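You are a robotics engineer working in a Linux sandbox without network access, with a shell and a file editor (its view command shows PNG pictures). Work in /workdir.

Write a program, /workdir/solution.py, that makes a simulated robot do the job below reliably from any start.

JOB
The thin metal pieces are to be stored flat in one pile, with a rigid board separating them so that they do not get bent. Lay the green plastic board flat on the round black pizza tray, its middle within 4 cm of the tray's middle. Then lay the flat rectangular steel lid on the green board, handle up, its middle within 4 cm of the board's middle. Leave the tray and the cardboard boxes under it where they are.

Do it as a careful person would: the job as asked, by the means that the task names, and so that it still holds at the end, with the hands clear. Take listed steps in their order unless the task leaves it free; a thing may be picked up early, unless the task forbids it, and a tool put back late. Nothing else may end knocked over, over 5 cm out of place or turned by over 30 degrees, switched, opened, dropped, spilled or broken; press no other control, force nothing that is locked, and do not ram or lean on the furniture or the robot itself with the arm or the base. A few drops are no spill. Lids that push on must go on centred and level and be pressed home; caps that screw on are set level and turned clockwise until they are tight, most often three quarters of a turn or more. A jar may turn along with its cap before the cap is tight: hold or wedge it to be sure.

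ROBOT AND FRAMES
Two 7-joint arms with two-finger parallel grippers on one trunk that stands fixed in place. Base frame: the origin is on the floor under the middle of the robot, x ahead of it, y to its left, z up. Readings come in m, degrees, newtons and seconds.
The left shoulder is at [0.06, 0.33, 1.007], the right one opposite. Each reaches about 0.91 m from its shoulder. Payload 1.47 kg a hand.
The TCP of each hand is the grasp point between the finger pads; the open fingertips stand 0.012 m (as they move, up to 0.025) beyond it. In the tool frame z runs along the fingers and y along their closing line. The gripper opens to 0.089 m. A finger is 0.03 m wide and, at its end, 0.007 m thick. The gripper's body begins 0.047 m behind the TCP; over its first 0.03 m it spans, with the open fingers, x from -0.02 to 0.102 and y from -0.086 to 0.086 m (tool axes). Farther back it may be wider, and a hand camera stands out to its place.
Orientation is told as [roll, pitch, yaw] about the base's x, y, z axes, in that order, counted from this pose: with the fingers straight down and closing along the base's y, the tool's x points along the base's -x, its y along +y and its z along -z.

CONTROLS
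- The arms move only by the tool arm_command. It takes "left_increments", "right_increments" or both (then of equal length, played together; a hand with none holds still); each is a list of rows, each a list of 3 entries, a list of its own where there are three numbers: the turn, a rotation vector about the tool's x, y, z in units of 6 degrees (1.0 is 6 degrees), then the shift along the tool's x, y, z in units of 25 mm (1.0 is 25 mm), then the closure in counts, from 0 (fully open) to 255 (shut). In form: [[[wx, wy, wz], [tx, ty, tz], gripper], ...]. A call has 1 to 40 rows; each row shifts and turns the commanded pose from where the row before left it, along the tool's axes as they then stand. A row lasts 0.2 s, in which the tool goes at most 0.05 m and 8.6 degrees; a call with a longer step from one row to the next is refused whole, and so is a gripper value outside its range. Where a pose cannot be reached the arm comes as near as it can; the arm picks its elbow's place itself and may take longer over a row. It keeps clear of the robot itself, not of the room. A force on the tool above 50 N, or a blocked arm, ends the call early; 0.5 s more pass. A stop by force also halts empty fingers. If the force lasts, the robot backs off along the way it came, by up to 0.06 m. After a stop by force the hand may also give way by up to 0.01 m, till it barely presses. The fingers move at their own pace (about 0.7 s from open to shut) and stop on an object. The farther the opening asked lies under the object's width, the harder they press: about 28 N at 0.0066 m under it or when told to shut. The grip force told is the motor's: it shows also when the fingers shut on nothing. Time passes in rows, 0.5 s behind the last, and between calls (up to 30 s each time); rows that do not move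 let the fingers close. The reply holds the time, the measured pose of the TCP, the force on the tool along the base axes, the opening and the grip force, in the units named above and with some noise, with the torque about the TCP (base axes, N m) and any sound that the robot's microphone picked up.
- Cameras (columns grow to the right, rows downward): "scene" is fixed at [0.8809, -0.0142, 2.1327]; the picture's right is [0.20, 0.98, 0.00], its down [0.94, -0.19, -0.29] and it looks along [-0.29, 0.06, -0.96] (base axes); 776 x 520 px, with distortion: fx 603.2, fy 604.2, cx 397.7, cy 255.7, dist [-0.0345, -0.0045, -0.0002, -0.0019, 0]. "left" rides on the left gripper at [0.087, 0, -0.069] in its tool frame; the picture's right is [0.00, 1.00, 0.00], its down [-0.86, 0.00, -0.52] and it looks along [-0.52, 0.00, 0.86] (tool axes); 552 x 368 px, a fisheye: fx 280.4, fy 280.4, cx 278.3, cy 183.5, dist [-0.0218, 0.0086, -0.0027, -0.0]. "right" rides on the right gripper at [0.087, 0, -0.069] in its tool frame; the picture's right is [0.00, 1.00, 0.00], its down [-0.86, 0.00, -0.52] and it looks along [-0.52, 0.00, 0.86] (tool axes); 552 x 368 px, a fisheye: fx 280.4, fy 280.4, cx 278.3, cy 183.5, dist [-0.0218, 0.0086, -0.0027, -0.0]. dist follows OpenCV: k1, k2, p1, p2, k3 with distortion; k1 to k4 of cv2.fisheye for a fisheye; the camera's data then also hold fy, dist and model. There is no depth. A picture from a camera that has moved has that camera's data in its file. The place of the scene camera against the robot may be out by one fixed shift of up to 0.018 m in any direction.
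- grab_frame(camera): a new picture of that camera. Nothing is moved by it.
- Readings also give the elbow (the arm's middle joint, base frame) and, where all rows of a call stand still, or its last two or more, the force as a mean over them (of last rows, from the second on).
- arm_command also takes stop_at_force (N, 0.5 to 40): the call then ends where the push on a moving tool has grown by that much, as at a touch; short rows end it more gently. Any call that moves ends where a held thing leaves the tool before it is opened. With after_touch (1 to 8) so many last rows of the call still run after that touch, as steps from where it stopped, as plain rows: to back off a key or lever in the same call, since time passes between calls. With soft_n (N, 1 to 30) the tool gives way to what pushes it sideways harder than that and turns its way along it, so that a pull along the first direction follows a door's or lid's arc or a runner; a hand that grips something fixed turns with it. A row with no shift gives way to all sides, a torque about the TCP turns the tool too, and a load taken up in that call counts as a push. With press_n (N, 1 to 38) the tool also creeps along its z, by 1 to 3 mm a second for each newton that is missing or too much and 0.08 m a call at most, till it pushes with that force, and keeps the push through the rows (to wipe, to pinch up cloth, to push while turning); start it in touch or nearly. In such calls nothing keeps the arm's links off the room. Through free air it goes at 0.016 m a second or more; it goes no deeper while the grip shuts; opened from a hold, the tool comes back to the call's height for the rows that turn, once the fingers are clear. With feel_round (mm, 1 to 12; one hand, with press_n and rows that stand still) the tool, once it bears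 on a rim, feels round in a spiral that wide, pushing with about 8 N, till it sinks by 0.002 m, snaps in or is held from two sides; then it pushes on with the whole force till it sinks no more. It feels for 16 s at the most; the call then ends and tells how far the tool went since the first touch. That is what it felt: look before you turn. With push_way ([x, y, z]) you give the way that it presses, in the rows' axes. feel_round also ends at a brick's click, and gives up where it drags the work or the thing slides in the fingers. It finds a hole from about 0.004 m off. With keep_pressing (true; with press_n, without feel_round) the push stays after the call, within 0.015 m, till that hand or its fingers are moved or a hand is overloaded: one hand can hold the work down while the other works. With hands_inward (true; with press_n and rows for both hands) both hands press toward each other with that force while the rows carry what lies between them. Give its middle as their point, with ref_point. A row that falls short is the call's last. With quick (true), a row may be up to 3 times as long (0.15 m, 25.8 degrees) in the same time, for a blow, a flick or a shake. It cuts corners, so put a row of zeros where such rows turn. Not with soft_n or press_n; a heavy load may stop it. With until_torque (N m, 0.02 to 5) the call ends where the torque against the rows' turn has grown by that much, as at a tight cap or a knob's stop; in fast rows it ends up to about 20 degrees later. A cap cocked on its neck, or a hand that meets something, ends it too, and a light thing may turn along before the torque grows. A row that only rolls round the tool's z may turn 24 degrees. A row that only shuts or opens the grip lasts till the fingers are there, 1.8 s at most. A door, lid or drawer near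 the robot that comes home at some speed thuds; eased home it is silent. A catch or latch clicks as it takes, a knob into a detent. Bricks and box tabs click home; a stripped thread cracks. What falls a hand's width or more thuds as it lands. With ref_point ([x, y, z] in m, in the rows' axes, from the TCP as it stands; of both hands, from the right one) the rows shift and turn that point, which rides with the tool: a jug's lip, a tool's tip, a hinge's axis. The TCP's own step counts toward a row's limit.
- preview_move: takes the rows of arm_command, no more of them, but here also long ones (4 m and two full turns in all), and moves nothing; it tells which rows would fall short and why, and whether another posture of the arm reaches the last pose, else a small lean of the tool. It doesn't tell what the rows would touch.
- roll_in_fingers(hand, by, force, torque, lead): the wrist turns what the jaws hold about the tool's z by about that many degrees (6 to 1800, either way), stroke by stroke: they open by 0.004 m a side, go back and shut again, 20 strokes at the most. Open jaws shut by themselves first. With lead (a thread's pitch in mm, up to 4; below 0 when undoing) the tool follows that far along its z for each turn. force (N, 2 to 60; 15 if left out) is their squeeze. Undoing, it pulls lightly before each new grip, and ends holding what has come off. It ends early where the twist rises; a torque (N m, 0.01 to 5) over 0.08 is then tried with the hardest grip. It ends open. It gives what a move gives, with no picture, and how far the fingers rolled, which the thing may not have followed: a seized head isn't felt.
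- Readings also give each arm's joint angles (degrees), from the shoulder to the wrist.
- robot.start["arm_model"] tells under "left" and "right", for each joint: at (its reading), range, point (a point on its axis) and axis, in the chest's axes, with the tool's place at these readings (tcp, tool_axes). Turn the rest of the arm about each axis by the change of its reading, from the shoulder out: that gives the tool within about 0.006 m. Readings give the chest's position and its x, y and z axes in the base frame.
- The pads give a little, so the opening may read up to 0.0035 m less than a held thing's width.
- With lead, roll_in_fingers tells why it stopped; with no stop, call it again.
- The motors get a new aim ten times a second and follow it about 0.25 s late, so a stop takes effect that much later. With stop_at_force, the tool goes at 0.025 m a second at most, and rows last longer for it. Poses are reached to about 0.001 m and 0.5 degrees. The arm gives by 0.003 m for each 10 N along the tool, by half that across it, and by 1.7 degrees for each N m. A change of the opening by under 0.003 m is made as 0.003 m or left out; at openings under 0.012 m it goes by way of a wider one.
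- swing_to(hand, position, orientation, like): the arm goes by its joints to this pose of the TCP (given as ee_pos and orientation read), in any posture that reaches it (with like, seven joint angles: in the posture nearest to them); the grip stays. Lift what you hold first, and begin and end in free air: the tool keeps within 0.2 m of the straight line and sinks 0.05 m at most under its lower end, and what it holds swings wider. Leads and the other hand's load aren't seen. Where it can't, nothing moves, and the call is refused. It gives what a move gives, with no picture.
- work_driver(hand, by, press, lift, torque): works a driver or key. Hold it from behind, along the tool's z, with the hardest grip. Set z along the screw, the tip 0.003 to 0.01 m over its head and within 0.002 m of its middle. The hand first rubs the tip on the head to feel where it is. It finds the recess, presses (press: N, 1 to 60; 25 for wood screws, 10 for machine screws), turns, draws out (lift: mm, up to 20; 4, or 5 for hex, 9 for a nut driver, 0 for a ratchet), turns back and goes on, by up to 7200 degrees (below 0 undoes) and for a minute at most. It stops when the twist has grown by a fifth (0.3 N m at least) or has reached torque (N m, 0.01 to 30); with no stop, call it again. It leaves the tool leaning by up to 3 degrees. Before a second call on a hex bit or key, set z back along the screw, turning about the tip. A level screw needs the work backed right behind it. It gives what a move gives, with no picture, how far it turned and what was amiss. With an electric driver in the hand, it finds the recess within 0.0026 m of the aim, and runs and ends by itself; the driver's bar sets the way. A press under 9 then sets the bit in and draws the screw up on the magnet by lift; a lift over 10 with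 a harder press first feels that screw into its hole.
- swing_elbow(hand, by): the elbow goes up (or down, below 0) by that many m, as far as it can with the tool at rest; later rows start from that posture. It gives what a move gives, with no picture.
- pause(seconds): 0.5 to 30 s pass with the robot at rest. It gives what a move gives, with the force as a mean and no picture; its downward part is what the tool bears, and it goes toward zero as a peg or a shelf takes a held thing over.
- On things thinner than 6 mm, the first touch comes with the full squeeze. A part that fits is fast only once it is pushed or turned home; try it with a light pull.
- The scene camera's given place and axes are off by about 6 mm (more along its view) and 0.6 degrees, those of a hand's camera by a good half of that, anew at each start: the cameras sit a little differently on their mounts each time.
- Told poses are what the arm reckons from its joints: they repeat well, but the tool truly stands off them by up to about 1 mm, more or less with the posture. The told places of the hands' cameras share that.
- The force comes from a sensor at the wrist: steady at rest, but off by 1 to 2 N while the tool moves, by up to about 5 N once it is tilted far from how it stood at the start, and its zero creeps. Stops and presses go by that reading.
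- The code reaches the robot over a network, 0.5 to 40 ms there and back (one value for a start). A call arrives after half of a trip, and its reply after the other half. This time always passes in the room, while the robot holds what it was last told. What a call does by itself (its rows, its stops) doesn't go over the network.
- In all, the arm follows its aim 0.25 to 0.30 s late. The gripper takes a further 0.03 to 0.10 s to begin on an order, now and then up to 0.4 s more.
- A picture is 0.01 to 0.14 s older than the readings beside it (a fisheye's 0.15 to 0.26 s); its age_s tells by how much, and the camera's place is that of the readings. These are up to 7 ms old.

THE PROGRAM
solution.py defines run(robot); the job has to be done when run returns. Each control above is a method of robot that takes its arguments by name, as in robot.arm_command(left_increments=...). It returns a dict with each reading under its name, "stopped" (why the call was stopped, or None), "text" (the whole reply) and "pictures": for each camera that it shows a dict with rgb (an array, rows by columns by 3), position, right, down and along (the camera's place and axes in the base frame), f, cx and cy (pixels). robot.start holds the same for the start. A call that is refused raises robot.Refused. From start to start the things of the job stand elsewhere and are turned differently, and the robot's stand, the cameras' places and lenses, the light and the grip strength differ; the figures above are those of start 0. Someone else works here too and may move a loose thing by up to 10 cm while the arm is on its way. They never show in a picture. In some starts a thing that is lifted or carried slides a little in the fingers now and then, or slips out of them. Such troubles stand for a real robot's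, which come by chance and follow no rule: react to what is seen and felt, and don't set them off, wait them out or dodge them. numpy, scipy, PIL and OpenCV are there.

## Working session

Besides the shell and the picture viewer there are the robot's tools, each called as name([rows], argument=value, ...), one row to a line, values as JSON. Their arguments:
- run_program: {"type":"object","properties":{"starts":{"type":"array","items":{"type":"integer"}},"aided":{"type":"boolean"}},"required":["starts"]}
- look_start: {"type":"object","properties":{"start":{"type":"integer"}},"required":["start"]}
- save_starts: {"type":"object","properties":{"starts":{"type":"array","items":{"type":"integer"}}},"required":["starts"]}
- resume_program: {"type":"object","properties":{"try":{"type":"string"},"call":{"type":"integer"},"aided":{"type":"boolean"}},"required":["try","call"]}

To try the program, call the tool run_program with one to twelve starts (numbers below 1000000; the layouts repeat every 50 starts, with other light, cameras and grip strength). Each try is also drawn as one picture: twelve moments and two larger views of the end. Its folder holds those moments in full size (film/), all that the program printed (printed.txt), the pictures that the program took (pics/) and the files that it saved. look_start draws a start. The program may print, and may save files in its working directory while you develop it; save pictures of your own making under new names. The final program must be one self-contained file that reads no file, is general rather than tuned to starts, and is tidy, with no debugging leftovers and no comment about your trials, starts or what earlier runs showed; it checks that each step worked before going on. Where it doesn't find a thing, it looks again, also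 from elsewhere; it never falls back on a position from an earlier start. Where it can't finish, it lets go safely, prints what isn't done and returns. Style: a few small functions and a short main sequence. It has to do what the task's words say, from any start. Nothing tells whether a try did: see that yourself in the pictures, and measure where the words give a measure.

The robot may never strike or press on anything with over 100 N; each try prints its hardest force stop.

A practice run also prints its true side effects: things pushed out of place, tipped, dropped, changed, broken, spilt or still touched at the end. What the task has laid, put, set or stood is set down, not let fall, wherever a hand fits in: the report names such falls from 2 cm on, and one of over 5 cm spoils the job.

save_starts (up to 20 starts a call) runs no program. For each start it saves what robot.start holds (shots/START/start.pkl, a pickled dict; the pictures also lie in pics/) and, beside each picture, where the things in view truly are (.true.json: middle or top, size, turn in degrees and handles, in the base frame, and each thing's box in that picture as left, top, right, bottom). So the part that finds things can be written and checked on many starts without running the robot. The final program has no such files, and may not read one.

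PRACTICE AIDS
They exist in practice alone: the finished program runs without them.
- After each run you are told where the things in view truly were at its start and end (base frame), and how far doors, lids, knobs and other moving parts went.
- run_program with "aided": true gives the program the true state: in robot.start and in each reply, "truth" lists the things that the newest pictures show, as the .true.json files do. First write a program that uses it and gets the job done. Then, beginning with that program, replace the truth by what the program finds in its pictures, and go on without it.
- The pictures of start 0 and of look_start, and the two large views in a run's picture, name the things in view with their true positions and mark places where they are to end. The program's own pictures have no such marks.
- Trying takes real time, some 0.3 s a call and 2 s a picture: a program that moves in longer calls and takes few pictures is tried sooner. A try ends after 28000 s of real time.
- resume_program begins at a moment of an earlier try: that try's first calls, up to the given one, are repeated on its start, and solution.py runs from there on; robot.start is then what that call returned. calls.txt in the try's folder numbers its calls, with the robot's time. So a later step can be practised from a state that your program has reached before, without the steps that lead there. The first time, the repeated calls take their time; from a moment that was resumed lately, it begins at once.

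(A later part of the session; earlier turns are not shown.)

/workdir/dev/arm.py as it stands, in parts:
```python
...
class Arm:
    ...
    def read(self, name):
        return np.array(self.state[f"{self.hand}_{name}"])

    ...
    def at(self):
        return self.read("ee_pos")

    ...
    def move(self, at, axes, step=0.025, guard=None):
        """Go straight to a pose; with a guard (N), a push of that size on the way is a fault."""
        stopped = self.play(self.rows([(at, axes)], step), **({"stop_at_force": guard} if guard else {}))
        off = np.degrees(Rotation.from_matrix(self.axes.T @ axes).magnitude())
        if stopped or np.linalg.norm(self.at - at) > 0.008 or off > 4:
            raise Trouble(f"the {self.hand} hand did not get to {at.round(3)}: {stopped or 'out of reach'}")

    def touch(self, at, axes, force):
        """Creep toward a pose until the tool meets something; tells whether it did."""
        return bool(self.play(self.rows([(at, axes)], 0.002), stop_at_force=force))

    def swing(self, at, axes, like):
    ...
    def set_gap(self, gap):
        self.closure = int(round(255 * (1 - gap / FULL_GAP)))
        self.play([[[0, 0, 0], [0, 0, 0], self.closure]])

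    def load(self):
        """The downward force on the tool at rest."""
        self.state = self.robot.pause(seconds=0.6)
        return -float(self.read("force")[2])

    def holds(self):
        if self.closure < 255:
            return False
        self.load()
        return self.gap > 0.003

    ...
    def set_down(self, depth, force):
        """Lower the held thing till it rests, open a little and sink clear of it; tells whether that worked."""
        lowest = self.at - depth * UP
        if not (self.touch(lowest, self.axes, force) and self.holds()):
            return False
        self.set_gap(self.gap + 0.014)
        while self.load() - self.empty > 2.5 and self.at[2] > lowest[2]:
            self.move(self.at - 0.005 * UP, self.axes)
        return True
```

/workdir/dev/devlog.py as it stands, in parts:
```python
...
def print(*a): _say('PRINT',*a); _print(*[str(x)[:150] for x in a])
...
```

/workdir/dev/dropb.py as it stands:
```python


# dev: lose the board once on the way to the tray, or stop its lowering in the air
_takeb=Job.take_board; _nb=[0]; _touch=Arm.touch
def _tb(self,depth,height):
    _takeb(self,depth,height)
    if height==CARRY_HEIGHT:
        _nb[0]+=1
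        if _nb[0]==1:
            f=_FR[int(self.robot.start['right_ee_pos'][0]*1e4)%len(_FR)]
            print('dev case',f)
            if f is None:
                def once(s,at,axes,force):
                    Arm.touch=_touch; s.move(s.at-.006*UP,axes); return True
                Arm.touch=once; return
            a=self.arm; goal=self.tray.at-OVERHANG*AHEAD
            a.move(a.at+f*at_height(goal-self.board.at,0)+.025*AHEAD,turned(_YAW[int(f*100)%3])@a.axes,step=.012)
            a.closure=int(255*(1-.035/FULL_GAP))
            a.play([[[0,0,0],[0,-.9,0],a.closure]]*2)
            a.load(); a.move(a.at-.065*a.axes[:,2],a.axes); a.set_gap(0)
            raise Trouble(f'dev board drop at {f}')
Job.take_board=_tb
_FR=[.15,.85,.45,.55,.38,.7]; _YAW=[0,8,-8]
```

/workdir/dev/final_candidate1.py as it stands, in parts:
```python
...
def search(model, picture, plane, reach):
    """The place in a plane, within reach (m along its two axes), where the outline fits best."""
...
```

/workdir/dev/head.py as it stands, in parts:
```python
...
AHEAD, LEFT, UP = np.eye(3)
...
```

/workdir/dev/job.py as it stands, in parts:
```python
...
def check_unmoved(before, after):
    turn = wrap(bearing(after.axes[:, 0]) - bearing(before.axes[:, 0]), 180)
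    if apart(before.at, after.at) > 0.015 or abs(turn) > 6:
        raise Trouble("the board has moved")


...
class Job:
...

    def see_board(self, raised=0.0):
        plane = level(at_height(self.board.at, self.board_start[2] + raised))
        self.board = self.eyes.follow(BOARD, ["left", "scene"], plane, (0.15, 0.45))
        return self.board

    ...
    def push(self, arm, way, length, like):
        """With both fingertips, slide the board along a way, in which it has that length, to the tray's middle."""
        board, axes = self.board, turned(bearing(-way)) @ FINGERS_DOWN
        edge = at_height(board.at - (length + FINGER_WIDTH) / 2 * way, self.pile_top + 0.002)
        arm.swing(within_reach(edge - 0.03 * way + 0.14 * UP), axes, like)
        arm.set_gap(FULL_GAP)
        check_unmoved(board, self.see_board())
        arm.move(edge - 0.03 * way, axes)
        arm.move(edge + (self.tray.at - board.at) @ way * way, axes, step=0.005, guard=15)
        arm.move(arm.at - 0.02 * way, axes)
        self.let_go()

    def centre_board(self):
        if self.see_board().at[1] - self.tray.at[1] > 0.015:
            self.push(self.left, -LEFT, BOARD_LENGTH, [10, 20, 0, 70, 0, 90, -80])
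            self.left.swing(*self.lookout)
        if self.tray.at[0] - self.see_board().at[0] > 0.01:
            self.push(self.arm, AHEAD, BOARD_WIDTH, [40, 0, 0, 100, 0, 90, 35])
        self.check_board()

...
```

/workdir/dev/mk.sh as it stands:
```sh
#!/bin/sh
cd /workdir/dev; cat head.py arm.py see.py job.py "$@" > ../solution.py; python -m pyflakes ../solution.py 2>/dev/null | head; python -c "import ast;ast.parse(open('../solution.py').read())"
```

```bash
cd /workdir; f() { sed 's/ M \[[^]]*\]//; s/ q \[[^]]*\]//' | cut -c1-150; }; grep -A18 "dev case" runs/030_start110/log.txt | f; echo; grep -A12 "PRINT Trouble: dev" runs/030_start111/log.txt | f; python - <<'E'
import pickle
L=pickle.load(open('/workdir/runs/030_start110/log.pkl','rb'))
for i,e in enumerate(L):
    if 11<i<19: print(i,e['t'],[(t['name'][:10],t['centre'],t['tilt']) for t in e['truth'] if t['name'] in('pizza tray','prep board')])
E
```

```text
PRINT dev case 0.45
   arm_c 65.8 r [0.472, 0.1513, 1.0278] F [0.3, -0.3, -8.3] gap 0.018 27.5  
   arm_c 66.7 r [0.4734, 0.1524, 0.9925] F [-0.8, -2.1, 6.4] gap 0.0337 0.0  
   pause 67.8 r [0.4734, 0.1525, 0.9925] F [-0.6, -1.5, 6.2] gap 0.0337 0.1  
   arm_c 69.7 r [0.4094, 0.1308, 0.9827] F [0.1, -0.6, 0.5] gap 0.0347 0.0  
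PRINT Trouble: the right hand did not get to [0.412 0.133 0.992]: out of reach
   arm_c 73.7 r [0.3381, 0.1072, 1.1356] F [0.4, -0.7, 0.2] gap 0.0347 0.0  
      see#14 left board 0.98 [0.568, 0.182, 0.997] yaw -89 tilt 0 err [2, -4, 0] -0.2 true [0.566, 0.186, 0.988] tilt 1
      see#15 left board 0.96 [0.568, 0.182, 0.997] yaw -89 tilt 0 err [2, -4, 0] -0.2 true [0.566, 0.186, 0.988] tilt 1
   swing 76.9 l [0.4996, 0.3966, 1.1381] F [0.1, -0.1, 0.3] gap 0.0887 0.0  
   arm_c 77.6 l [0.4997, 0.3965, 1.1377] F [0.1, 0.0, 0.2] gap 0.0887 0.1  
      see#16 left board 0.54 [0.564, 0.182, 0.995] yaw -89 tilt 0 err [-2, -4, -2] -0.4 true [0.566, 0.186, 0.988] tilt 1
   arm_c 79.8 l [0.5683, 0.3968, 0.9982] F [-0.1, -0.2, 0.6] gap 0.0887 0.0  
   arm_c 88.3 l [0.5676, 0.2037, 0.9981] F [-0.6, 5.3, 1.0] gap 0.0887 0.0  
   arm_c 90.0 l [0.5673, 0.173, 0.9981] F [-0.5, 4.2, 1.8] gap 0.0887 0.1  
   arm_c 90.9 l [0.5666, 0.1911, 0.9977] F [0.3, 0.0, 0.1] gap 0.0887 0.1  
   arm_c 93.9 l [0.5004, 0.1913, 1.1357] F [0.1, 0.1, -0.2] gap 0.0887 0.1  
   swing 96.2 l [0.4803, 0.2636, 1.3137] F [-0.7, -0.4, -1.2] gap 0.0887 0.1  
      see#17 left board 1.00 [0.567, -0.019, 0.991] yaw -89 tilt 0 err [3, -7, -4] 0.7 true [0.564, -0.012, 0.986] tilt 0

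PRINT Trouble: dev board drop at 0.38
   pause 74.2 r [0.4592, 0.1635, 0.9839] F [-0.2, -0.5, 0.9] gap 0.0 21.0  
   arm_c 78.2 r [0.384, 0.151, 1.1382] F [-0.4, -0.1, 1.1] gap 0.0 20.8  
      see#14 left board 0.91 [0.629, 0.192, 0.996] yaw 82 tilt 0 err [1, -5, -1] -0.1 true [0.628, 0.197, 0.988] tilt 1
      see#15 left board 0.88 [0.629, 0.192, 0.996] yaw 82 tilt 0 err [1, -5, -1] -0.1 true [0.628, 0.197, 0.988] tilt 1
   swing 81.5 l [0.4996, 0.4068, 1.1396] F [0.1, -0.2, 0.3] gap 0.0887 0.1  
   arm_c 82.3 l [0.4997, 0.4066, 1.1397] F [0.1, -0.2, 0.4] gap 0.0887 0.0  
      see#16 left board 0.49 [0.677, 0.24, 0.967] yaw -8 tilt 0 err [49, 43, -30] 89.7 true [0.628, 0.197, 0.988] tilt 1
PRINT Trouble: the board has moved
   pause 83.7 r [0.384, 0.151, 1.1377] F [-0.5, -0.2, 1.1] gap 0.0 21.5  
      see#17 left board 0.49 [0.677, 0.24, 0.968] yaw -8 tilt 0 err [49, 43, -29] 89.8 true [0.628, 0.197, 0.988] tilt 1
   swing 85.2 l [0.5005, 0.4552, 1.1402] F [0.1, -0.3, 0.3] gap 0.0887 0.0  
   arm_c 86.0 l [0.5003, 0.4548, 1.1399] F [0.0, -0.2, 0.3] gap 0.0887 0.0  
12 None [('prep board', [0.553, 0.347, 0.989], 0), ('pizza tray', [0.62, -0.01, 0.969], 0)]
13 None [('prep board', [0.553, 0.347, 0.989], 0), ('pizza tray', [0.62, -0.01, 0.969], 0)]
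14 None [('prep board', [0.566, 0.186, 0.988], 1), ('pizza tray', [0.62, -0.01, 0.969], 0)]
15 None [('prep board', [0.566, 0.186, 0.988], 1), ('pizza tray', [0.62, -0.01, 0.969], 0)]
16 None [('prep board', [0.566, 0.186, 0.988], 1), ('pizza tray', [0.62, -0.01, 0.969], 0)]
17 None [('prep board', [0.564, -0.012, 0.986], 0), ('pizza tray', [0.616, -0.056, 0.969], 0)]
18 None [('prep board', [0.564, -0.012, 0.986], 0), ('pizza tray', [0.616, -0.056, 0.969], 0)]
```

```bash
cd /workdir/dev; python - <<'E'
def sub(path, *pairs):
    s=open(path).read()
    for old,new in pairs:
        assert s.count(old)==1,(path,old)
        s=s.replace(old,new)
    open(path,'w').write(s)
sub('arm.py',
('''        lowest = self.at - depth * UP
        if not (self.touch(lowest, self.axes, force) and self.holds()):
            return False
        self.set_gap(self.gap + 0.014)
        while self.load() - self.empty > 2.5 and self.at[2] > lowest[2]:
            self.move(self.at - 0.005 * UP, self.axes)
        return True
''','''        if self.touch(self.at - depth * UP, self.axes, force) and self.holds():
            self.set_gap(self.gap + 0.014)
            for _ in range(12):
                if self.load() - self.empty < 2.5:
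                    return True
                self.touch(self.at - 0.005 * UP, self.axes, force)
        return False
'''))
sub('job.py',
('''    def see_board(self, raised=0.0):
''','''    def see_board(self, raised=0.0):
        if np.linalg.norm(self.left.at - self.lookout[0]) > 0.03:
            self.left.swing(*self.lookout)
'''),
('''        check_unmoved(board, self.see_board())
        arm.move(edge - 0.03 * way, axes)
''','''        arm.move(edge - 0.03 * way, axes, guard=5)
'''),
('''[10, 20, 0, 70, 0, 90, -80])
            self.left.swing(*self.lookout)
''','''[10, 20, 0, 70, 0, 90, -80])
'''))
E
./mk.sh dropb.py devlog.py; grep -h "^   arm_c.* r \|^   pause.* r " ../runs/0{22,24,28,30}_*/log.txt | python -c "
import sys,re
v=[]
for l in sys.stdin:
    m=re.search(r'F \[([^\]]*)\].*gap ([\d.]+) ([\d.]+)',l)
    if l.split()[0]=='pause' and float(m[2])>.06: v.append(float(m[1].split(',')[2]))
print(len(v),min(v),max(v))"; for d in ../runs/0{22,24,28,30}_*; do python - $d <<'E'
import sys,re
rows=[(l.split()[0],float(re.search(r'F \[([^\]]*)\]',l)[1].split(',')[2]),float(re.search(r'gap ([\d.]+)',l)[1]),float(re.search(r'gap [\d.]+ ([\d.]+)',l)[1])) for l in open(sys.argv[1]+'/log.txt') if re.match(r'\s+(arm_c|pause) \S+ r',l)]
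out=[];empty=None
for a,b in zip(rows,rows[1:]):
    if a[0]=='pause' and a[3]<10 and b[3]>10: empty=-a[1]
    if b[0]=='pause' and b[3]<5 and a[3]<5 and .02<b[2]<.034 and abs(b[2]-.024)>.0015 and empty is not None: out.append(round(-b[1]-empty,1))
print(out[:5],end=' ')
E
done
```

```text
71 -1.7 1.5
[-0.1, 0.1, -0.3] [0.0, 0.3, 0.0] [-0.1, -0.1, 0.0] [-0.2, -0.2, 0.2] [0.3, 0.0, 0.0] [-0.1, 0.1, 0.2] [-0.2, -0.2, 0.1] [-0.4, -0.2, 0.5] [-0.2, -0.2, 0.4] [0.0, -0.2, -0.1] [-0.1, -0.5, 0.4] [0.1, -0.3, 0.7] [-0.1, 0.0, 0.3] [-0.2, 0.3, 0.7] [-0.2, 0.0, 0.3] [-0.1, 0.1, 0.5, 0.1] [-0.2, 5.7, 5.3, 5.8, 5.3] [0.0, -6.9] [0.0, 0.1] [-0.5, -0.1] [-0.4, 0.2] [-0.1, 0.3] [-0.2, 0.1] [0.1, -4.5, 0.3] [-0.3, -5.9, 0.3] [0.1] [0.1, -0.3] 
```

run_program(starts=[111,110,113], aided=true)

```text
start 111: the program ran to its end; ended at 216 s after 117 calls; force stops 0; side effects: none; picture: runs/031_start111/film.png
truly, at the start (base frame, m): prep board middle [0.63, 0.347, 0.989], turned 91.0 degrees; pizza tray middle [0.67, -0.01, 0.969], turned 90.0 degrees; pan lid middle [0.616, -0.383, 0.898], turned -8.0 degrees; pizza box middle [0.67, -0.01, 0.94], turned 90.0 degrees; pizza box middle [0.67, -0.01, 0.9], turned 90.0 degrees; label scale tare button middle [0.686, 0.74, 0.944], slid to -0.0 (shut 0.0, open 0.002)
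truly, at the end (base frame, m): prep board middle [0.669, -0.019, 0.986], turned 91.0 degrees; pizza tray middle [0.671, -0.012, 0.969], turned 90.0 degrees; pan lid middle [0.674, -0.03, 1.013], turned 0.0 degrees; pizza box middle [0.671, -0.011, 0.94], turned 90.0 degrees; pizza box middle [0.67, -0.01, 0.9], turned 90.0 degrees; small steel pan middle [0.638, 0.349, 0.93], turned 90.0 degrees; cup drawer middle [0.613, 0.07, 0.734], slid to 0.0 (shut 0.0, open 0.32); water urn tap lever middle [0.815, -0.32, 1.053], turned to 0.0 degrees (shut 0.0, open 60.0)
truly, parts that move: label scale tare button slides from 0 (shut) to 2 (open) mm: -0 at the start, -0 to -0 on the way, -0 at the end; cup drawer slides from 0 (shut) to 320 (open) mm: 0 at the start, 0 to 0 on the way, 0 at the end; label printer print button slides from 0 (shut) to 4 (open) mm: -0 at the start, -0 to -0 on the way, -0 at the end; label printer roll cover turns from 0 (shut) to 100 (open) degrees: 0 at the start, 0 to 0 on the way, 0 at the end; ramekin drawer slides from 0 (shut) to 320 (open) mm: 0 at the start, 0 to 0 on the way, 0 at the end; water urn tap lever turns from 0 (shut) to 60 (open) degrees: 0 at the start, 0 to 0 on the way, 0 at the end; water urn heat dial turns from 180 (shut) to 0 (open) degrees: 180 at the start, 180 to 180 on the way, 180 at the end; garnish drawer slides from 0 (shut) to 320 (open) mm: 0 at the start, 0 to 0 on the way, 0 at the end
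dev case 0.38
Trouble: dev board drop at 0.38
Trouble: the fingers closed to 0.0000 m, not to 0.008 m
The board lies on the tray and the lid on the board.

start 110: the program ran to its end; ended at 172 s after 98 calls; force stops 0; side effects: none; picture: runs/031_start110/film.png
truly, at the start (base frame, m): prep board middle [0.581, 0.347, 0.989], turned 91.0 degrees; pizza tray middle [0.62, -0.01, 0.969], turned 90.0 degrees; pan lid middle [0.558, -0.303, 0.898], turned -90.0 degrees; pizza box middle [0.62, -0.01, 0.94], turned 90.0 degrees; label scale tare button middle [0.636, 0.74, 0.944], slid to -0.0 (shut 0.0, open 0.002); pizza box middle [0.62, -0.01, 0.9], turned 90.0 degrees
truly, at the end (base frame, m): prep board middle [0.622, -0.013, 0.986], turned 90.0 degrees; pizza tray middle [0.621, -0.012, 0.969], turned 90.0 degrees; pan lid middle [0.626, -0.019, 1.013], turned -179.0 degrees; pizza box middle [0.621, -0.011, 0.94], turned 90.0 degrees; pizza box middle [0.62, -0.01, 0.9], turned 90.0 degrees; water urn tap lever middle [0.765, -0.32, 1.053], turned to 0.0 degrees (shut 0.0, open 60.0); small steel pan middle [0.588, 0.349, 0.93], turned 90.0 degrees; cup drawer middle [0.563, 0.07, 0.734], slid to 0.0 (shut 0.0, open 0.32); water urn heat dial middle [0.812, -0.26, 0.931], turned to 180.0 degrees (shut 180.0, open 0.0)
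truly, parts that move: label scale tare button slides from 0 (shut) to 2 (open) mm: -0 at the start, -0 to -0 on the way, -0 at the end; cup drawer slides from 0 (shut) to 320 (open) mm: 0 at the start, 0 to 0 on the way, 0 at the end; label printer print button slides from 0 (shut) to 4 (open) mm: -0 at the start, -0 to -0 on the way, -0 at the end; label printer roll cover turns from 0 (shut) to 100 (open) degrees: 0 at the start, 0 to 0 on the way, 0 at the end; ramekin drawer slides from 0 (shut) to 320 (open) mm: 0 at the start, 0 to 0 on the way, 0 at the end; water urn heat dial turns from 180 (shut) to 0 (open) degrees: 180 at the start, 180 to 180 on the way, 180 at the end; water urn tap lever turns from 0 (shut) to 60 (open) degrees: 0 at the start, 0 to 0 on the way, 0 at the end; garnish drawer slides from 0 (shut) to 320 (open) mm: 0 at the start, 0 to 0 on the way, 0 at the end
dev case 0.45
Trouble: dev board drop at 0.45
The board lies on the tray and the lid on the board.

start 113: the program ran to its end; ended at 185 s after 100 calls; force stops 0; side effects: none; picture: runs/031_start113/film.png
truly, at the start (base frame, m): prep board middle [0.631, 0.347, 0.989], turned 91.0 degrees; pizza tray middle [0.67, -0.01, 0.969], turned 90.0 degrees; pan lid middle [0.597, -0.372, 0.898], turned 157.0 degrees; pizza box middle [0.67, -0.01, 0.94], turned 90.0 degrees
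truly, at the end (base frame, m): prep board middle [0.672, -0.007, 0.986], turned 90.0 degrees; pizza tray middle [0.672, -0.012, 0.969], turned 90.0 degrees; pan lid middle [0.677, -0.005, 1.013], turned -180.0 degrees; pizza box middle [0.671, -0.011, 0.94], turned 90.0 degrees; pizza box middle [0.67, -0.01, 0.9], turned 90.0 degrees; small steel pan middle [0.638, 0.349, 0.93], turned 90.0 degrees; cup drawer middle [0.613, 0.07, 0.734], slid to 0.0 (shut 0.0, open 0.32)
truly, parts that move: cup drawer slides from 0 (shut) to 320 (open) mm: 0 at the start, 0 to 0 on the way, 0 at the end; label printer print button slides from 0 (shut) to 4 (open) mm: -0 at the start, -0 to -0 on the way, -0 at the end; label printer roll cover turns from 0 (shut) to 100 (open) degrees: 0 at the start, 0 to 0 on the way, 0 at the end; label scale tare button slides from 0 (shut) to 2 (open) mm: -0 at the start, -0 to -0 on the way, -0 at the end; water urn heat dial turns from 180 (shut) to 0 (open) degrees: 180 at the start, 180 to 180 on the way, 180 at the end; water urn tap lever turns from 0 (shut) to 60 (open) degrees: 0 at the start, 0 to 0 on the way, 0 at the end; garnish drawer slides from 0 (shut) to 320 (open) mm: 0 at the start, 0 to 0 on the way, 0 at the end
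dev case 0.7
Trouble: dev board drop at 0.7
The board lies on the tray and the lid on the board.
```

```bash
cd /workdir/dev; ./mk.sh; cp ../solution.py final_candidate2.py; wc -l ../solution.py
```

```text
667 ../solution.py
```

run_program(starts=[214,215,216,217,218,219,220,221,222,223,224,225])

```text
start 214: the program ran to its end; ended at 154 s after 92 calls; force stops 0; side effects: none; picture: runs/032_start214/film.png
truly, at the start (base frame, m): prep board middle [0.63, 0.297, 0.989], turned 91.0 degrees; pizza tray middle [0.67, -0.06, 0.969], turned 90.0 degrees; pan lid middle [0.623, -0.446, 0.898], turned 33.0 degrees; pizza box middle [0.67, -0.06, 0.94], turned 90.0 degrees; pizza box middle [0.67, -0.06, 0.9], turned 90.0 degrees
truly, at the end (base frame, m): prep board middle [0.673, -0.056, 0.986], turned 90.0 degrees; pizza tray middle [0.671, -0.06, 0.969], turned 90.0 degrees; pan lid middle [0.684, -0.058, 1.013], turned 0.0 degrees; pizza box middle [0.671, -0.06, 0.94], turned 90.0 degrees; pizza box middle [0.67, -0.06, 0.9], turned 90.0 degrees; small steel pan middle [0.638, 0.3, 0.93], turned 90.0 degrees; cup drawer middle [0.613, 0.02, 0.734], slid to 0.0 (shut 0.0, open 0.32); water urn tap lever middle [0.815, -0.37, 1.053], turned to 0.0 degrees (shut 0.0, open 60.0)
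truly, parts that move: cup drawer slides from 0 (shut) to 320 (open) mm: 0 at the start, 0 to 0 on the way, 0 at the end; label printer roll cover turns from 0 (shut) to 100 (open) degrees: 0 at the start, 0 to 0 on the way, 0 at the end; label scale tare button slides from 0 (shut) to 2 (open) mm: -0 at the start, -0 to -0 on the way, -0 at the end; ramekin drawer slides from 0 (shut) to 320 (open) mm: 0 at the start, 0 to 0 on the way, 0 at the end; label printer print button slides from 0 (shut) to 4 (open) mm: -0 at the start, -0 to -0 on the way, -0 at the end; water urn tap lever turns from 0 (shut) to 60 (open) degrees: 0 at the start, 0 to 0 on the way, 0 at the end; water urn heat dial turns from 180 (shut) to 0 (open) degrees: 180 at the start, 180 to 180 on the way, 180 at the end; garnish drawer slides from 0 (shut) to 320 (open) mm: 0 at the start, 0 to 0 on the way, 0 at the end
The board lies on the tray and the lid on the board.

start 215: the program ran to its end; ended at 152 s after 92 calls; force stops 0; side effects: none; picture: runs/032_start215/film.png
truly, at the start (base frame, m): prep board middle [0.631, 0.247, 0.989], turned 91.0 degrees; pizza tray middle [0.67, -0.11, 0.969], turned 90.0 degrees; pan lid middle [0.584, -0.479, 0.898], turned -159.0 degrees; label scale tare button middle [0.686, 0.64, 0.944], slid to -0.0 (shut 0.0, open 0.002); pizza box middle [0.67, -0.11, 0.94], turned 90.0 degrees; pizza box middle [0.67, -0.11, 0.9], turned 90.0 degrees
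truly, at the end (base frame, m): prep board middle [0.676, -0.105, 0.986], turned 90.0 degrees; pizza tray middle [0.672, -0.11, 0.969], turned 90.0 degrees; pan lid middle [0.683, -0.105, 1.013], turned -179.0 degrees; pizza box middle [0.671, -0.11, 0.94], turned 90.0 degrees; pizza box middle [0.67, -0.11, 0.9], turned 90.0 degrees; small steel pan middle [0.638, 0.25, 0.93], turned 90.0 degrees; cup drawer middle [0.613, -0.03, 0.734], slid to 0.0 (shut 0.0, open 0.32)
truly, parts that move: label scale tare button slides from 0 (shut) to 2 (open) mm: -0 at the start, -0 to -0 on the way, -0 at the end; cup drawer slides from 0 (shut) to 320 (open) mm: 0 at the start, 0 to 0 on the way, 0 at the end; label printer roll cover turns from 0 (shut) to 100 (open) degrees: 0 at the start, 0 to 0 on the way, 0 at the end; ramekin drawer slides from 0 (shut) to 320 (open) mm: 0 at the start, 0 to 0 on the way, 0 at the end; label printer print button slides from 0 (shut) to 4 (open) mm: -0 at the start, -0 to -0 on the way, -0 at the end; water urn tap lever turns from 0 (shut) to 60 (open) degrees: 0 at the start, 0 to 0 on the way, 0 at the end; water urn heat dial turns from 180 (shut) to 0 (open) degrees: 180 at the start, 180 to 180 on the way, 180 at the end; garnish drawer slides from 0 (shut) to 320 (open) mm: 0 at the start, 0 to 0 on the way, 0 at the end
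The board lies on the tray and the lid on the board.

start 216: the program ran to its end; ended at 162 s after 92 calls; force stops 0; side effects: none; picture: runs/032_start216/film.png
truly, at the start (base frame, m): prep board middle [0.63, 0.247, 0.989], turned 91.0 degrees; pizza tray middle [0.67, -0.11, 0.969], turned 90.0 degrees; pan lid middle [0.596, -0.478, 0.898], turned 157.0 degrees; label scale tare button middle [0.686, 0.64, 0.944], slid to -0.0 (shut 0.0, open 0.002)
truly, at the end (base frame, m): prep board middle [0.674, -0.106, 0.986], turned 90.0 degrees; pizza tray middle [0.672, -0.11, 0.969], turned 90.0 degrees; pan lid middle [0.679, -0.106, 1.013], turned -179.0 degrees; pizza box middle [0.671, -0.11, 0.94], turned 90.0 degrees; pizza box middle [0.67, -0.11, 0.9], turned 90.0 degrees; small steel pan middle [0.638, 0.25, 0.93], turned 90.0 degrees; cup drawer middle [0.613, -0.03, 0.734], slid to 0.0 (shut 0.0, open 0.32); label printer print button middle [0.753, 0.35, 0.955], slid to -0.0 (shut 0.0, open 0.004)
truly, parts that move: label scale tare button slides from 0 (shut) to 2 (open) mm: -0 at the start, -0 to -0 on the way, -0 at the end; cup drawer slides from 0 (shut) to 320 (open) mm: 0 at the start, 0 to 0 on the way, 0 at the end; label printer roll cover turns from 0 (shut) to 100 (open) degrees: 0 at the start, 0 to 0 on the way, 0 at the end; ramekin drawer slides from 0 (shut) to 320 (open) mm: 0 at the start, 0 to 0 on the way, 0 at the end; label printer print button slides from 0 (shut) to 4 (open) mm: -0 at the start, -0 to -0 on the way, -0 at the end; water urn tap lever turns from 0 (shut) to 60 (open) degrees: 0 at the start, 0 to 0 on the way, 0 at the end; water urn heat dial turns from 180 (shut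) to 0 (open) degrees: 180 at the start, 180 to 180 on the way, 180 at the end; garnish drawer slides from 0 (shut) to 320 (open) mm: 0 at the start, 0 to 0 on the way, 0 at the end
The board lies on the tray and the lid on the board.

start 217: the program ran to its end; ended at 166 s after 92 calls; force stops 0; side effects: none; picture: runs/032_start217/film.png
truly, at the start (base frame, m): prep board middle [0.681, 0.347, 0.989], turned 91.0 degrees; pizza tray middle [0.72, -0.01, 0.969], turned 90.0 degrees; pan lid middle [0.659, -0.388, 0.898], turned -69.0 degrees; pizza box middle [0.72, -0.01, 0.94], turned 90.0 degrees
truly, at the end (base frame, m): prep board middle [0.729, -0.005, 0.986], turned 90.0 degrees; pizza tray middle [0.722, -0.01, 0.969], turned 90.0 degrees; pan lid middle [0.739, -0.007, 1.013], turned 0.0 degrees; pizza box middle [0.721, -0.01, 0.94], turned 90.0 degrees; pizza box middle [0.72, -0.01, 0.9], turned 90.0 degrees; small steel pan middle [0.688, 0.35, 0.93], turned 90.0 degrees; cup drawer middle [0.663, 0.07, 0.734], slid to 0.0 (shut 0.0, open 0.32)
truly, parts that move: cup drawer slides from 0 (shut) to 320 (open) mm: 0 at the start, 0 to 0 on the way, 0 at the end; label printer roll cover turns from 0 (shut) to 100 (open) degrees: 0 at the start, 0 to 0 on the way, 0 at the end; label printer print button slides from 0 (shut) to 4 (open) mm: -0 at the start, -0 to -0 on the way, -0 at the end; water urn tap lever turns from 0 (shut) to 60 (open) degrees: 0 at the start, 0 to 0 on the way, 0 at the end; water urn heat dial turns from 180 (shut) to 0 (open) degrees: 180 at the start, 180 to 180 on the way, 180 at the end; garnish drawer slides from 0 (shut) to 320 (open) mm: 0 at the start, 0 to 0 on the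 way, 0 at the end
The board lies on the tray and the lid on the board.

start 218: the program ran to its end; ended at 158 s after 92 calls; force stops 0; side effects: none; picture: runs/032_start218/film.png
truly, at the start (base frame, m): prep board middle [0.631, 0.297, 0.989], turned 91.0 degrees; pizza tray middle [0.67, -0.06, 0.969], turned 90.0 degrees; pan lid middle [0.596, -0.453, 0.898], turned 85.0 degrees; pizza box middle [0.67, -0.06, 0.94], turned 90.0 degrees
truly, at the end (base frame, m): prep board middle [0.671, -0.058, 0.986], turned 90.0 degrees; pizza tray middle [0.671, -0.06, 0.969], turned 90.0 degrees; pan lid middle [0.674, -0.064, 1.013], turned -179.0 degrees; pizza box middle [0.671, -0.06, 0.94], turned 90.0 degrees; pizza box middle [0.67, -0.06, 0.9], turned 90.0 degrees; small steel pan middle [0.638, 0.3, 0.93], turned 90.0 degrees; cup drawer middle [0.613, 0.02, 0.734], slid to 0.0 (shut 0.0, open 0.32); water urn tap lever middle [0.815, -0.37, 1.053], turned to 0.0 degrees (shut 0.0, open 60.0)
truly, parts that move: label printer print button slides from 0 (shut) to 4 (open) mm: -0 at the start, -0 to -0 on the way, -0 at the end; cup drawer slides from 0 (shut) to 320 (open) mm: 0 at the start, 0 to 0 on the way, 0 at the end; label printer roll cover turns from 0 (shut) to 100 (open) degrees: 0 at the start, 0 to 0 on the way, 0 at the end; label scale tare button slides from 0 (shut) to 2 (open) mm: -0 at the start, -0 to -0 on the way, -0 at the end; ramekin drawer slides from 0 (shut) to 320 (open) mm: 0 at the start, 0 to 0 on the way, 0 at the end; water urn tap lever turns from 0 (shut) to 60 (open) degrees: 0 at the start, 0 to 0 on the way, 0 at the end; water urn heat dial turns from 180 (shut) to 0 (open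) degrees: 180 at the start, 180 to 180 on the way, 180 at the end; garnish drawer slides from 0 (shut) to 320 (open) mm: 0 at the start, 0 to 0 on the way, 0 at the end
The board lies on the tray and the lid on the board.

start 219: the program ran to its end; ended at 161 s after 92 calls; force stops 0; side effects: none; picture: runs/032_start219/film.png
truly, at the start (base frame, m): prep board middle [0.681, 0.297, 0.989], turned 91.0 degrees; pizza tray middle [0.72, -0.06, 0.969], turned 90.0 degrees; pan lid middle [0.66, -0.456, 0.898], turned 107.0 degrees
truly, at the end (base frame, m): prep board middle [0.72, -0.056, 0.986], turned 90.0 degrees; pizza tray middle [0.722, -0.06, 0.969], turned 90.0 degrees; pan lid middle [0.722, -0.062, 1.013], turned -179.0 degrees; pizza box middle [0.721, -0.06, 0.94], turned 90.0 degrees; pizza box middle [0.72, -0.06, 0.9], turned 90.0 degrees; small steel pan middle [0.688, 0.3, 0.93], turned 90.0 degrees; cup drawer middle [0.663, 0.02, 0.734], slid to 0.0 (shut 0.0, open 0.32)
truly, parts that move: cup drawer slides from 0 (shut) to 320 (open) mm: 0 at the start, 0 to 0 on the way, 0 at the end; label printer roll cover turns from 0 (shut) to 100 (open) degrees: 0 at the start, 0 to 0 on the way, 0 at the end; label scale tare button slides from 0 (shut) to 2 (open) mm: -0 at the start, -0 to -0 on the way, -0 at the end; ramekin drawer slides from 0 (shut) to 320 (open) mm: 0 at the start, 0 to 0 on the way, 0 at the end; label printer print button slides from 0 (shut) to 4 (open) mm: -0 at the start, -0 to -0 on the way, -0 at the end; water urn tap lever turns from 0 (shut) to 60 (open) degrees: 0 at the start, 0 to 0 on the way, 0 at the end; water urn heat dial turns from 180 (shut) to 0 (open) degrees: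 180 at the start, 180 to 180 on the way, 180 at the end; garnish drawer slides from 0 (shut) to 320 (open) mm: 0 at the start, 0 to 0 on the way, 0 at the end
The board lies on the tray and the lid on the board.

start 220: the program ran to its end; ended at 162 s after 92 calls; force stops 0; side effects: none; picture: runs/032_start220/film.png
truly, at the start (base frame, m): prep board middle [0.631, 0.297, 0.989], turned 91.0 degrees; pizza tray middle [0.67, -0.06, 0.969], turned 90.0 degrees; pan lid middle [0.616, -0.423, 0.898], turned 81.0 degrees; pizza box middle [0.67, -0.06, 0.94], turned 90.0 degrees; pizza box middle [0.67, -0.06, 0.9], turned 90.0 degrees; small steel pan middle [0.638, 0.3, 0.93], turned 90.0 degrees
truly, at the end (base frame, m): prep board middle [0.67, -0.056, 0.986], turned 90.0 degrees; pizza tray middle [0.672, -0.06, 0.969], turned 90.0 degrees; pan lid middle [0.672, -0.061, 1.013], turned -179.0 degrees; pizza box middle [0.671, -0.06, 0.94], turned 90.0 degrees; pizza box middle [0.67, -0.06, 0.9], turned 90.0 degrees; small steel pan middle [0.638, 0.3, 0.93], turned 90.0 degrees; cup drawer middle [0.613, 0.02, 0.734], slid to 0.0 (shut 0.0, open 0.32)
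truly, parts that move: cup drawer slides from 0 (shut) to 320 (open) mm: 0 at the start, 0 to 0 on the way, 0 at the end; label printer roll cover turns from 0 (shut) to 100 (open) degrees: 0 at the start, 0 to 0 on the way, 0 at the end; label scale tare button slides from 0 (shut) to 2 (open) mm: -0 at the start, -0 to -0 on the way, -0 at the end; ramekin drawer slides from 0 (shut) to 320 (open) mm: 0 at the start, 0 to 0 on the way, 0 at the end; label printer print button slides from 0 (shut) to 4 (open) mm: -0 at the start, -0 to -0 on the way, -0 at the end; water urn tap lever turns from 0 (shut) to 60 (open) degrees: 0 at the start, 0 to 0 on the way, 0 at the end; water urn heat dial turns from 180 (shut) to 0 (open) degrees: 180 at the start, 180 to 180 on the way, 180 at the end; garnish drawer slides from 0 (shut) to 320 (open) mm: 0 at the start, 0 to 0 on the way, 0 at the end
The board lies on the tray and the lid on the board.

start 221: the program ran to its end; ended at 200 s after 115 calls; force stops 0; side effects: none; picture: runs/032_start221/film.png
truly, at the start (base frame, m): prep board middle [0.631, 0.297, 0.989], turned 91.0 degrees; pizza tray middle [0.67, -0.06, 0.969], turned 90.0 degrees; pan lid middle [0.603, -0.456, 0.898], turned 147.0 degrees
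truly, at the end (base frame, m): prep board middle [0.673, -0.055, 0.986], turned 90.0 degrees; pizza tray middle [0.672, -0.06, 0.969], turned 90.0 degrees; pan lid middle [0.685, -0.054, 1.013], turned -179.0 degrees; pizza box middle [0.671, -0.06, 0.94], turned 90.0 degrees; pizza box middle [0.67, -0.06, 0.9], turned 90.0 degrees; small steel pan middle [0.638, 0.3, 0.93], turned 90.0 degrees; cup drawer middle [0.613, 0.02, 0.734], slid to 0.0 (shut 0.0, open 0.32)
truly, parts that move: cup drawer slides from 0 (shut) to 320 (open) mm: 0 at the start, 0 to 0 on the way, 0 at the end; label printer roll cover turns from 0 (shut) to 100 (open) degrees: 0 at the start, 0 to 0 on the way, 0 at the end; label scale tare button slides from 0 (shut) to 2 (open) mm: -0 at the start, -0 to -0 on the way, -0 at the end; ramekin drawer slides from 0 (shut) to 320 (open) mm: 0 at the start, 0 to 0 on the way, 0 at the end; label printer print button slides from 0 (shut) to 4 (open) mm: -0 at the start, -0 to -0 on the way, -0 at the end; water urn tap lever turns from 0 (shut) to 60 (open) degrees: 0 at the start, 0 to 0 on the way, 0 at the end; water urn heat dial turns from 180 (shut) to 0 (open) degrees: 180 at the start, 180 to 180 on the way, 180 at the end; garnish drawer slides from 0 (shut) to 320 (open) mm: 0 at the start, 0 to 0 on the way, 0 at the end
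Trouble: the right hand did not get to [ 0.594 -0.447  1.06 ]: stopped in row 10 (right hand): the held thing left the tool; the commanded pose is now the measured one
The board lies on the tray and the lid on the board.

start 222: the program ran to its end; ended at 236 s after 140 calls; force stops 0; side effects: none; picture: runs/032_start222/film.png
truly, at the start (base frame, m): prep board middle [0.681, 0.297, 0.989], turned 91.0 degrees; pizza tray middle [0.72, -0.06, 0.969], turned 90.0 degrees; pan lid middle [0.639, -0.427, 0.898], turned -177.0 degrees
truly, at the end (base frame, m): prep board middle [0.72, -0.058, 0.986], turned 90.0 degrees; pizza tray middle [0.721, -0.06, 0.969], turned 90.0 degrees; pan lid middle [0.726, -0.062, 1.013], turned -180.0 degrees; pizza box middle [0.721, -0.06, 0.94], turned 90.0 degrees; pizza box middle [0.72, -0.06, 0.9], turned 90.0 degrees; small steel pan middle [0.688, 0.3, 0.93], turned 90.0 degrees; cup drawer middle [0.663, 0.02, 0.734], slid to 0.0 (shut 0.0, open 0.32)
truly, parts that move: label printer print button slides from 0 (shut) to 4 (open) mm: -0 at the start, -0 to -0 on the way, -0 at the end; cup drawer slides from 0 (shut) to 320 (open) mm: 0 at the start, 0 to 0 on the way, 0 at the end; label printer roll cover turns from 0 (shut) to 100 (open) degrees: 0 at the start, 0 to 0 on the way, 0 at the end; label scale tare button slides from 0 (shut) to 2 (open) mm: -0 at the start, -0 to -0 on the way, -0 at the end; ramekin drawer slides from 0 (shut) to 320 (open) mm: 0 at the start, 0 to 0 on the way, 0 at the end; water urn tap lever turns from 0 (shut) to 60 (open) degrees: 0 at the start, 0 to 0 on the way, 0 at the end; water urn heat dial turns from 180 (shut) to 0 (open)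 degrees: 180 at the start, 180 to 180 on the way, 180 at the end; garnish drawer slides from 0 (shut) to 320 (open) mm: 0 at the start, 0 to 0 on the way, 0 at the end
Trouble: nothing came up with the hand
Trouble: the right hand did not get to [ 0.642 -0.437  1.059]: stopped in row 9 (right hand): the held thing left the tool; the commanded pose is now the measured one
The board lies on the tray and the lid on the board.

start 223: the program ran to its end; ended at 158 s after 92 calls; force stops 0; side effects: none; picture: runs/032_start223/film.png
truly, at the start (base frame, m): prep board middle [0.58, 0.297, 0.989], turned 91.0 degrees; pizza tray middle [0.62, -0.06, 0.969], turned 90.0 degrees; pan lid middle [0.579, -0.441, 0.898], turned -1.0 degrees; pizza box middle [0.62, -0.06, 0.94], turned 90.0 degrees; pizza box middle [0.62, -0.06, 0.9], turned 90.0 degrees; label scale tare button middle [0.636, 0.69, 0.944], slid to -0.0 (shut 0.0, open 0.002)
truly, at the end (base frame, m): prep board middle [0.627, -0.056, 0.986], turned 90.0 degrees; pizza tray middle [0.622, -0.06, 0.969], turned 90.0 degrees; pan lid middle [0.633, -0.049, 1.013], turned 0.0 degrees; pizza box middle [0.621, -0.06, 0.94], turned 90.0 degrees; pizza box middle [0.62, -0.06, 0.9], turned 90.0 degrees; small steel pan middle [0.588, 0.3, 0.93], turned 90.0 degrees; cup drawer middle [0.563, 0.02, 0.734], slid to 0.0 (shut 0.0, open 0.32); water urn tap lever middle [0.765, -0.37, 1.053], turned to 0.0 degrees (shut 0.0, open 60.0); label printer print button middle [0.703, 0.4, 0.955], slid to -0.0 (shut 0.0, open 0.004); water urn heat dial middle [0.812, -0.31, 0.931], turned to 180.0 degrees (shut 180.0, open 0.0)
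truly, parts that move: label scale tare button slides from 0 (shut) to 2 (open) mm: -0 at the start, -0 to -0 on the way, -0 at the end; label printer print button slides from 0 (shut) to 4 (open) mm: -0 at the start, -0 to -0 on the way, -0 at the end; cup drawer slides from 0 (shut) to 320 (open) mm: 0 at the start, 0 to 0 on the way, 0 at the end; label printer roll cover turns from 0 (shut) to 100 (open) degrees: 0 at the start, 0 to 0 on the way, 0 at the end; ramekin drawer slides from 0 (shut) to 320 (open) mm: 0 at the start, 0 to 0 on the way, 0 at the end; water urn tap lever turns from 0 (shut) to 60 (open) degrees: 0 at the start, 0 to 0 on the way, 0 at the end; water urn heat dial turns from 180 (shut) to 0 (open) degrees: 180 at the start, 180 to 180 on the way, 180 at the end; garnish drawer slides from 0 (shut) to 320 (open) mm: 0 at the start, 0 to 0 on the way, 0 at the end
The board lies on the tray and the lid on the board.

start 224: the program ran to its end; ended at 155 s after 92 calls; force stops 0; side effects: none; picture: runs/032_start224/film.png
truly, at the start (base frame, m): prep board middle [0.631, 0.297, 0.989], turned 91.0 degrees; pizza tray middle [0.67, -0.06, 0.969], turned 90.0 degrees; pan lid middle [0.611, -0.417, 0.898], turned 51.0 degrees; pizza box middle [0.67, -0.06, 0.94], turned 90.0 degrees
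truly, at the end (base frame, m): prep board middle [0.666, -0.058, 0.986], turned 90.0 degrees; pizza tray middle [0.671, -0.06, 0.969], turned 90.0 degrees; pan lid middle [0.663, -0.054, 1.013], turned 0.0 degrees; pizza box middle [0.671, -0.06, 0.94], turned 90.0 degrees; pizza box middle [0.67, -0.06, 0.9], turned 90.0 degrees; small steel pan middle [0.638, 0.3, 0.93], turned 90.0 degrees; cup drawer middle [0.613, 0.02, 0.734], slid to 0.0 (shut 0.0, open 0.32); label printer print button middle [0.753, 0.4, 0.955], slid to -0.0 (shut 0.0, open 0.004)
truly, parts that move: cup drawer slides from 0 (shut) to 320 (open) mm: 0 at the start, 0 to 0 on the way, 0 at the end; label printer roll cover turns from 0 (shut) to 100 (open) degrees: 0 at the start, 0 to 0 on the way, 0 at the end; label scale tare button slides from 0 (shut) to 2 (open) mm: -0 at the start, -0 to -0 on the way, -0 at the end; ramekin drawer slides from 0 (shut) to 320 (open) mm: 0 at the start, 0 to 0 on the way, 0 at the end; label printer print button slides from 0 (shut) to 4 (open) mm: -0 at the start, -0 to -0 on the way, -0 at the end; water urn tap lever turns from 0 (shut) to 60 (open) degrees: 0 at the start, 0 to 0 on the way, 0 at the end; water urn heat dial turns from 180 (shut) to 0 (open) degrees: 180 at the start, 180 to 180 on the way, 180 at the end; garnish drawer slides from 0 (shut) to 320 (open) mm: 0 at the start, 0 to 0 on the way, 0 at the end
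The board lies on the tray and the lid on the board.

start 225: the program ran to its end; ended at 156 s after 92 calls; force stops 0; side effects: none; picture: runs/032_start225/film.png
truly, at the start (base frame, m): prep board middle [0.58, 0.347, 0.989], turned 91.0 degrees; pizza tray middle [0.62, -0.01, 0.969], turned 90.0 degrees; pan lid middle [0.557, -0.386, 0.898], turned 61.0 degrees; pizza box middle [0.62, -0.01, 0.94], turned 90.0 degrees; pizza box middle [0.62, -0.01, 0.9], turned 90.0 degrees; label printer print button middle [0.703, 0.45, 0.955], slid to -0.0 (shut 0.0, open 0.004)
truly, at the end (base frame, m): prep board middle [0.62, -0.007, 0.986], turned 90.0 degrees; pizza tray middle [0.622, -0.01, 0.969], turned 90.0 degrees; pan lid middle [0.622, -0.005, 1.013], turned -1.0 degrees; pizza box middle [0.621, -0.01, 0.94], turned 90.0 degrees; pizza box middle [0.62, -0.01, 0.9], turned 90.0 degrees; small steel pan middle [0.588, 0.35, 0.93], turned 90.0 degrees; cup drawer middle [0.563, 0.07, 0.734], slid to 0.0 (shut 0.0, open 0.32); water urn tap lever middle [0.765, -0.32, 1.053], turned to 0.0 degrees (shut 0.0, open 60.0); water urn heat dial middle [0.812, -0.26, 0.931], turned to 180.0 degrees (shut 180.0, open 0.0)
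truly, parts that move: label printer print button slides from 0 (shut) to 4 (open) mm: -0 at the start, -0 to -0 on the way, -0 at the end; cup drawer slides from 0 (shut) to 320 (open) mm: 0 at the start, 0 to 0 on the way, 0 at the end; label printer roll cover turns from 0 (shut) to 100 (open) degrees: 0 at the start, 0 to 0 on the way, 0 at the end; water urn tap lever turns from 0 (shut) to 60 (open) degrees: 0 at the start, 0 to 0 on the way, 0 at the end; water urn heat dial turns from 180 (shut) to 0 (open) degrees: 180 at the start, 180 to 180 on the way, 180 at the end; garnish drawer slides from 0 (shut) to 320 (open) mm: 0 at the start, 0 to 0 on the way, 0 at the end
The board lies on the tray and the lid on the board.
```

```bash
cd /workdir; cmp solution.py dev/final_candidate2.py && echo same; sed -n '/^class Job/,/def find_lid/p' solution.py; sed -n '/def check_board/,$p' solution.py; grep -n "open(\|pickle\|truth\|dev " solution.py; awk 'length>120' solution.py
```

```text
same
class Job:
    """The left hand holds its camera over the work; the right hand does the work."""

    def __init__(self, robot):
        self.left, self.arm = Arm(robot, "left"), Arm(robot, "right")
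        self.robot, self.eyes = robot, Eyes(robot, [self.left, self.arm])
        self.board = self.board_start = self.tray = self.lookout = None
        self.pile_top = WORK_AREA[2]

    def look_for(self, model, planes, reach, viewpoints):
        """Search with a hand's camera from one viewpoint after the other, and with the other cameras too."""
        for arm, spot in viewpoints:
            arm.swing(*viewing(spot, 0), [bearing(spot - SHOULDER[arm.hand]), -20, 0, 100, 0, 80, 0])
            found = self.eyes.find(model, [arm.hand, "scene"], planes, reach)
            if found:
                return found
        raise Trouble(f"the {model.name} is not to be seen")

    def survey(self):
        """Find board and tray, and bring the scene camera into line with the left hand's."""
        area = [level(WORK_AREA)], (0.25, 0.7)
        sides = (self.arm, -0.3), (self.left, 0.35), (self.left, 0.15)
        viewpoints = [(arm, WORK_AREA + [-0.12, y, 0]) for arm, y in sides]
        tray, board = (self.eyes.find(model, ["scene"], *area) or self.look_for(model, *area, viewpoints)
                       for model in (TRAY, BOARD))
        spot = np.array([tray.at[0] - 0.1, 0.8 * board.at[1] + 0.2 * tray.at[1], board.at[2]])
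        self.lookout = *viewing(spot, -0.07), [-10, -25, 0, 95, 15, 80, 0]
        self.left.swing(*self.lookout)
        self.tray = self.eyes.follow(TRAY, ["left", "scene"], tray)
        self.board = self.eyes.follow(BOARD, ["left", "scene"], board)
        self.board_start, self.pile_top = self.board.at, self.board.at[2]
        from_above = self.eyes.find(TRAY, ["scene"], [self.tray], (0.04, 0.04))
        if from_above:
            self.eyes.scene_shift += self.tray.at - from_above.at

    def see_board(self, raised=0.0):
        if np.linalg.norm(self.left.at - self.lookout[0]) > 0.03:
            self.left.swing(*self.lookout)
        plane = level(at_height(self.board.at, self.board_start[2] + raised))
        self.board = self.eyes.follow(BOARD, ["left", "scene"], plane, (0.15, 0.45))
        return self.board

    def let_go(self):
        """Set down what is still held, and draw the hands back and up."""
        if self.arm.holds():
            self.arm.set_down(0.2, 5)
        clear = self.pile_top + 0.14
        for arm in (self.arm, self.left):
            if arm.at[2] < clear - 0.02:
                back = arm.at - 0.075 * arm.axes[:, 2]
                arm.play(arm.rows([(back, arm.axes), (within_reach(at_height(back, clear)), arm.axes)], 0.015))

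    def take_board(self, depth, height):
        """Reach round the board's near edge, feel for its top, grip it and lift it."""
        arm = self.arm
        at, axes = board_grip(self.see_board(), depth)
        front = (at - (depth + 0.045) * axes[:, 2]) * [1, 0.6, 1]  # toward the robot's middle the arm has room
        arm.swing(front + 0.12 * UP, axes, [63, 20, 11, 110, -115, 65, 45])
        arm.set_gap(0.07)
        check_unmoved(self.board, self.see_board())
        arm.move(front, axes)
        arm.move(at, axes, guard=8)
        check_unmoved(self.board, self.see_board())
        if not arm.touch(at - 0.055 * UP, axes, 4):
            raise Trouble("the upper finger does not meet the board")
        arm.move(at_height(at, arm.at[2] + (arm.gap - BOARD_THICKNESS) / 2), axes, step=0.01)
        arm.lift(BOARD_THICKNESS, height, 4)

    def put_board(self):
        if not self.arm.set_down(0.06, 6):
            raise Trouble("the board was not set down")
        self.pile_top = self.arm.at[2] + BOARD_THICKNESS / 2
        self.let_go()

    def draw_out_board(self):
        """Bring the board's near edge far enough over its support for a deep, firm grip."""
        if self.board_start[0] - self.see_board().at[0] < 0.02:
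            self.take_board(0.015, 0.012)
            self.arm.move(self.arm.at + (self.board_start[0] - 0.028 - self.board.at[0]) * AHEAD, self.arm.axes, 0.008)
            self.put_board()
        if self.board_start[0] - self.see_board().at[0] < 0.02:
            raise Trouble("the board has not come forward")

    def carry_board(self):
        """Lay the board on the tray, its near edge standing out so that the lower finger has room."""
        arm = self.arm
        self.take_board(0.03, CARRY_HEIGHT)
        if apart(self.board.at, self.tray.at) > 0.3:
            self.tray = self.eyes.follow(TRAY, ["left", "scene"], self.tray)
        goal = self.tray.at - OVERHANG * AHEAD
        for _ in range(2):
            board = self.see_board(CARRY_HEIGHT)
            square = turned(wrap(90 - bearing(board.axes[:, 0]), 180))
            arm.move(at_height(goal + square @ (arm.at - board.at), arm.at[2]), square @ arm.axes, step=0.012)
        self.put_board()
        if apart(self.see_board().at, goal) > 0.02:
            raise Trouble("the board does not lie where it was set down")

    def lay_board(self):
        """Bring the board onto the tray; if it has slipped onto it on the way, it only needs pushing."""
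        if apart(self.see_board().at, self.tray.at) > 0.24:
            self.draw_out_board()
            self.carry_board()

    def push(self, arm, way, length, like):
        """With both fingertips, slide the board along a way, in which it has that length, to the tray's middle."""
        board, axes = self.board, turned(bearing(-way)) @ FINGERS_DOWN
        edge = at_height(board.at - (length + FINGER_WIDTH) / 2 * way, self.pile_top + 0.002)
        arm.swing(within_reach(edge - 0.03 * way + 0.14 * UP), axes, like)
        arm.set_gap(FULL_GAP)
        arm.move(edge - 0.03 * way, axes, guard=5)
        arm.move(edge + (self.tray.at - board.at) @ way * way, axes, step=0.005, guard=15)
        arm.move(arm.at - 0.02 * way, axes)
        self.let_go()

    def centre_board(self):
        if self.see_board().at[1] - self.tray.at[1] > 0.015:
            self.push(self.left, -LEFT, BOARD_LENGTH, [10, 20, 0, 70, 0, 90, -80])
        if self.tray.at[0] - self.see_board().at[0] > 0.01:
            self.push(self.arm, AHEAD, BOARD_WIDTH, [40, 0, 0, 100, 0, 90, 35])
        self.check_board()

    def find_lid(self):
    def check_board(self):
        if apart(self.see_board().at, self.tray.at) > 0.03:
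            raise Trouble("the board is off the tray's middle")

    def attempt(self, step):
        """Do a step, beginning it anew from a clear hand when something goes wrong; tells whether it worked."""
        for _ in range(TRIES):
            try:
                step()
                return True
            except (Trouble, self.robot.Refused) as trouble:
                print(f"Trouble: {trouble}")
                self.let_go()
        return False


def run(robot):
    job = Job(robot)
    steps = [("find the board and the tray", job.survey),
             ("lay the board on the tray", job.lay_board),
             ("push it to the tray's middle", job.centre_board),
             ("lay the lid on the board", job.carry_lid),
             ("check the pile", job.check_board)]
    while steps and job.attempt(steps[0][1]):
        steps.pop(0)
    if steps:
        print("Not done:", "; ".join(words for words, _ in steps))
    else:
        print("The board lies on the tray and the lid on the board.")
```

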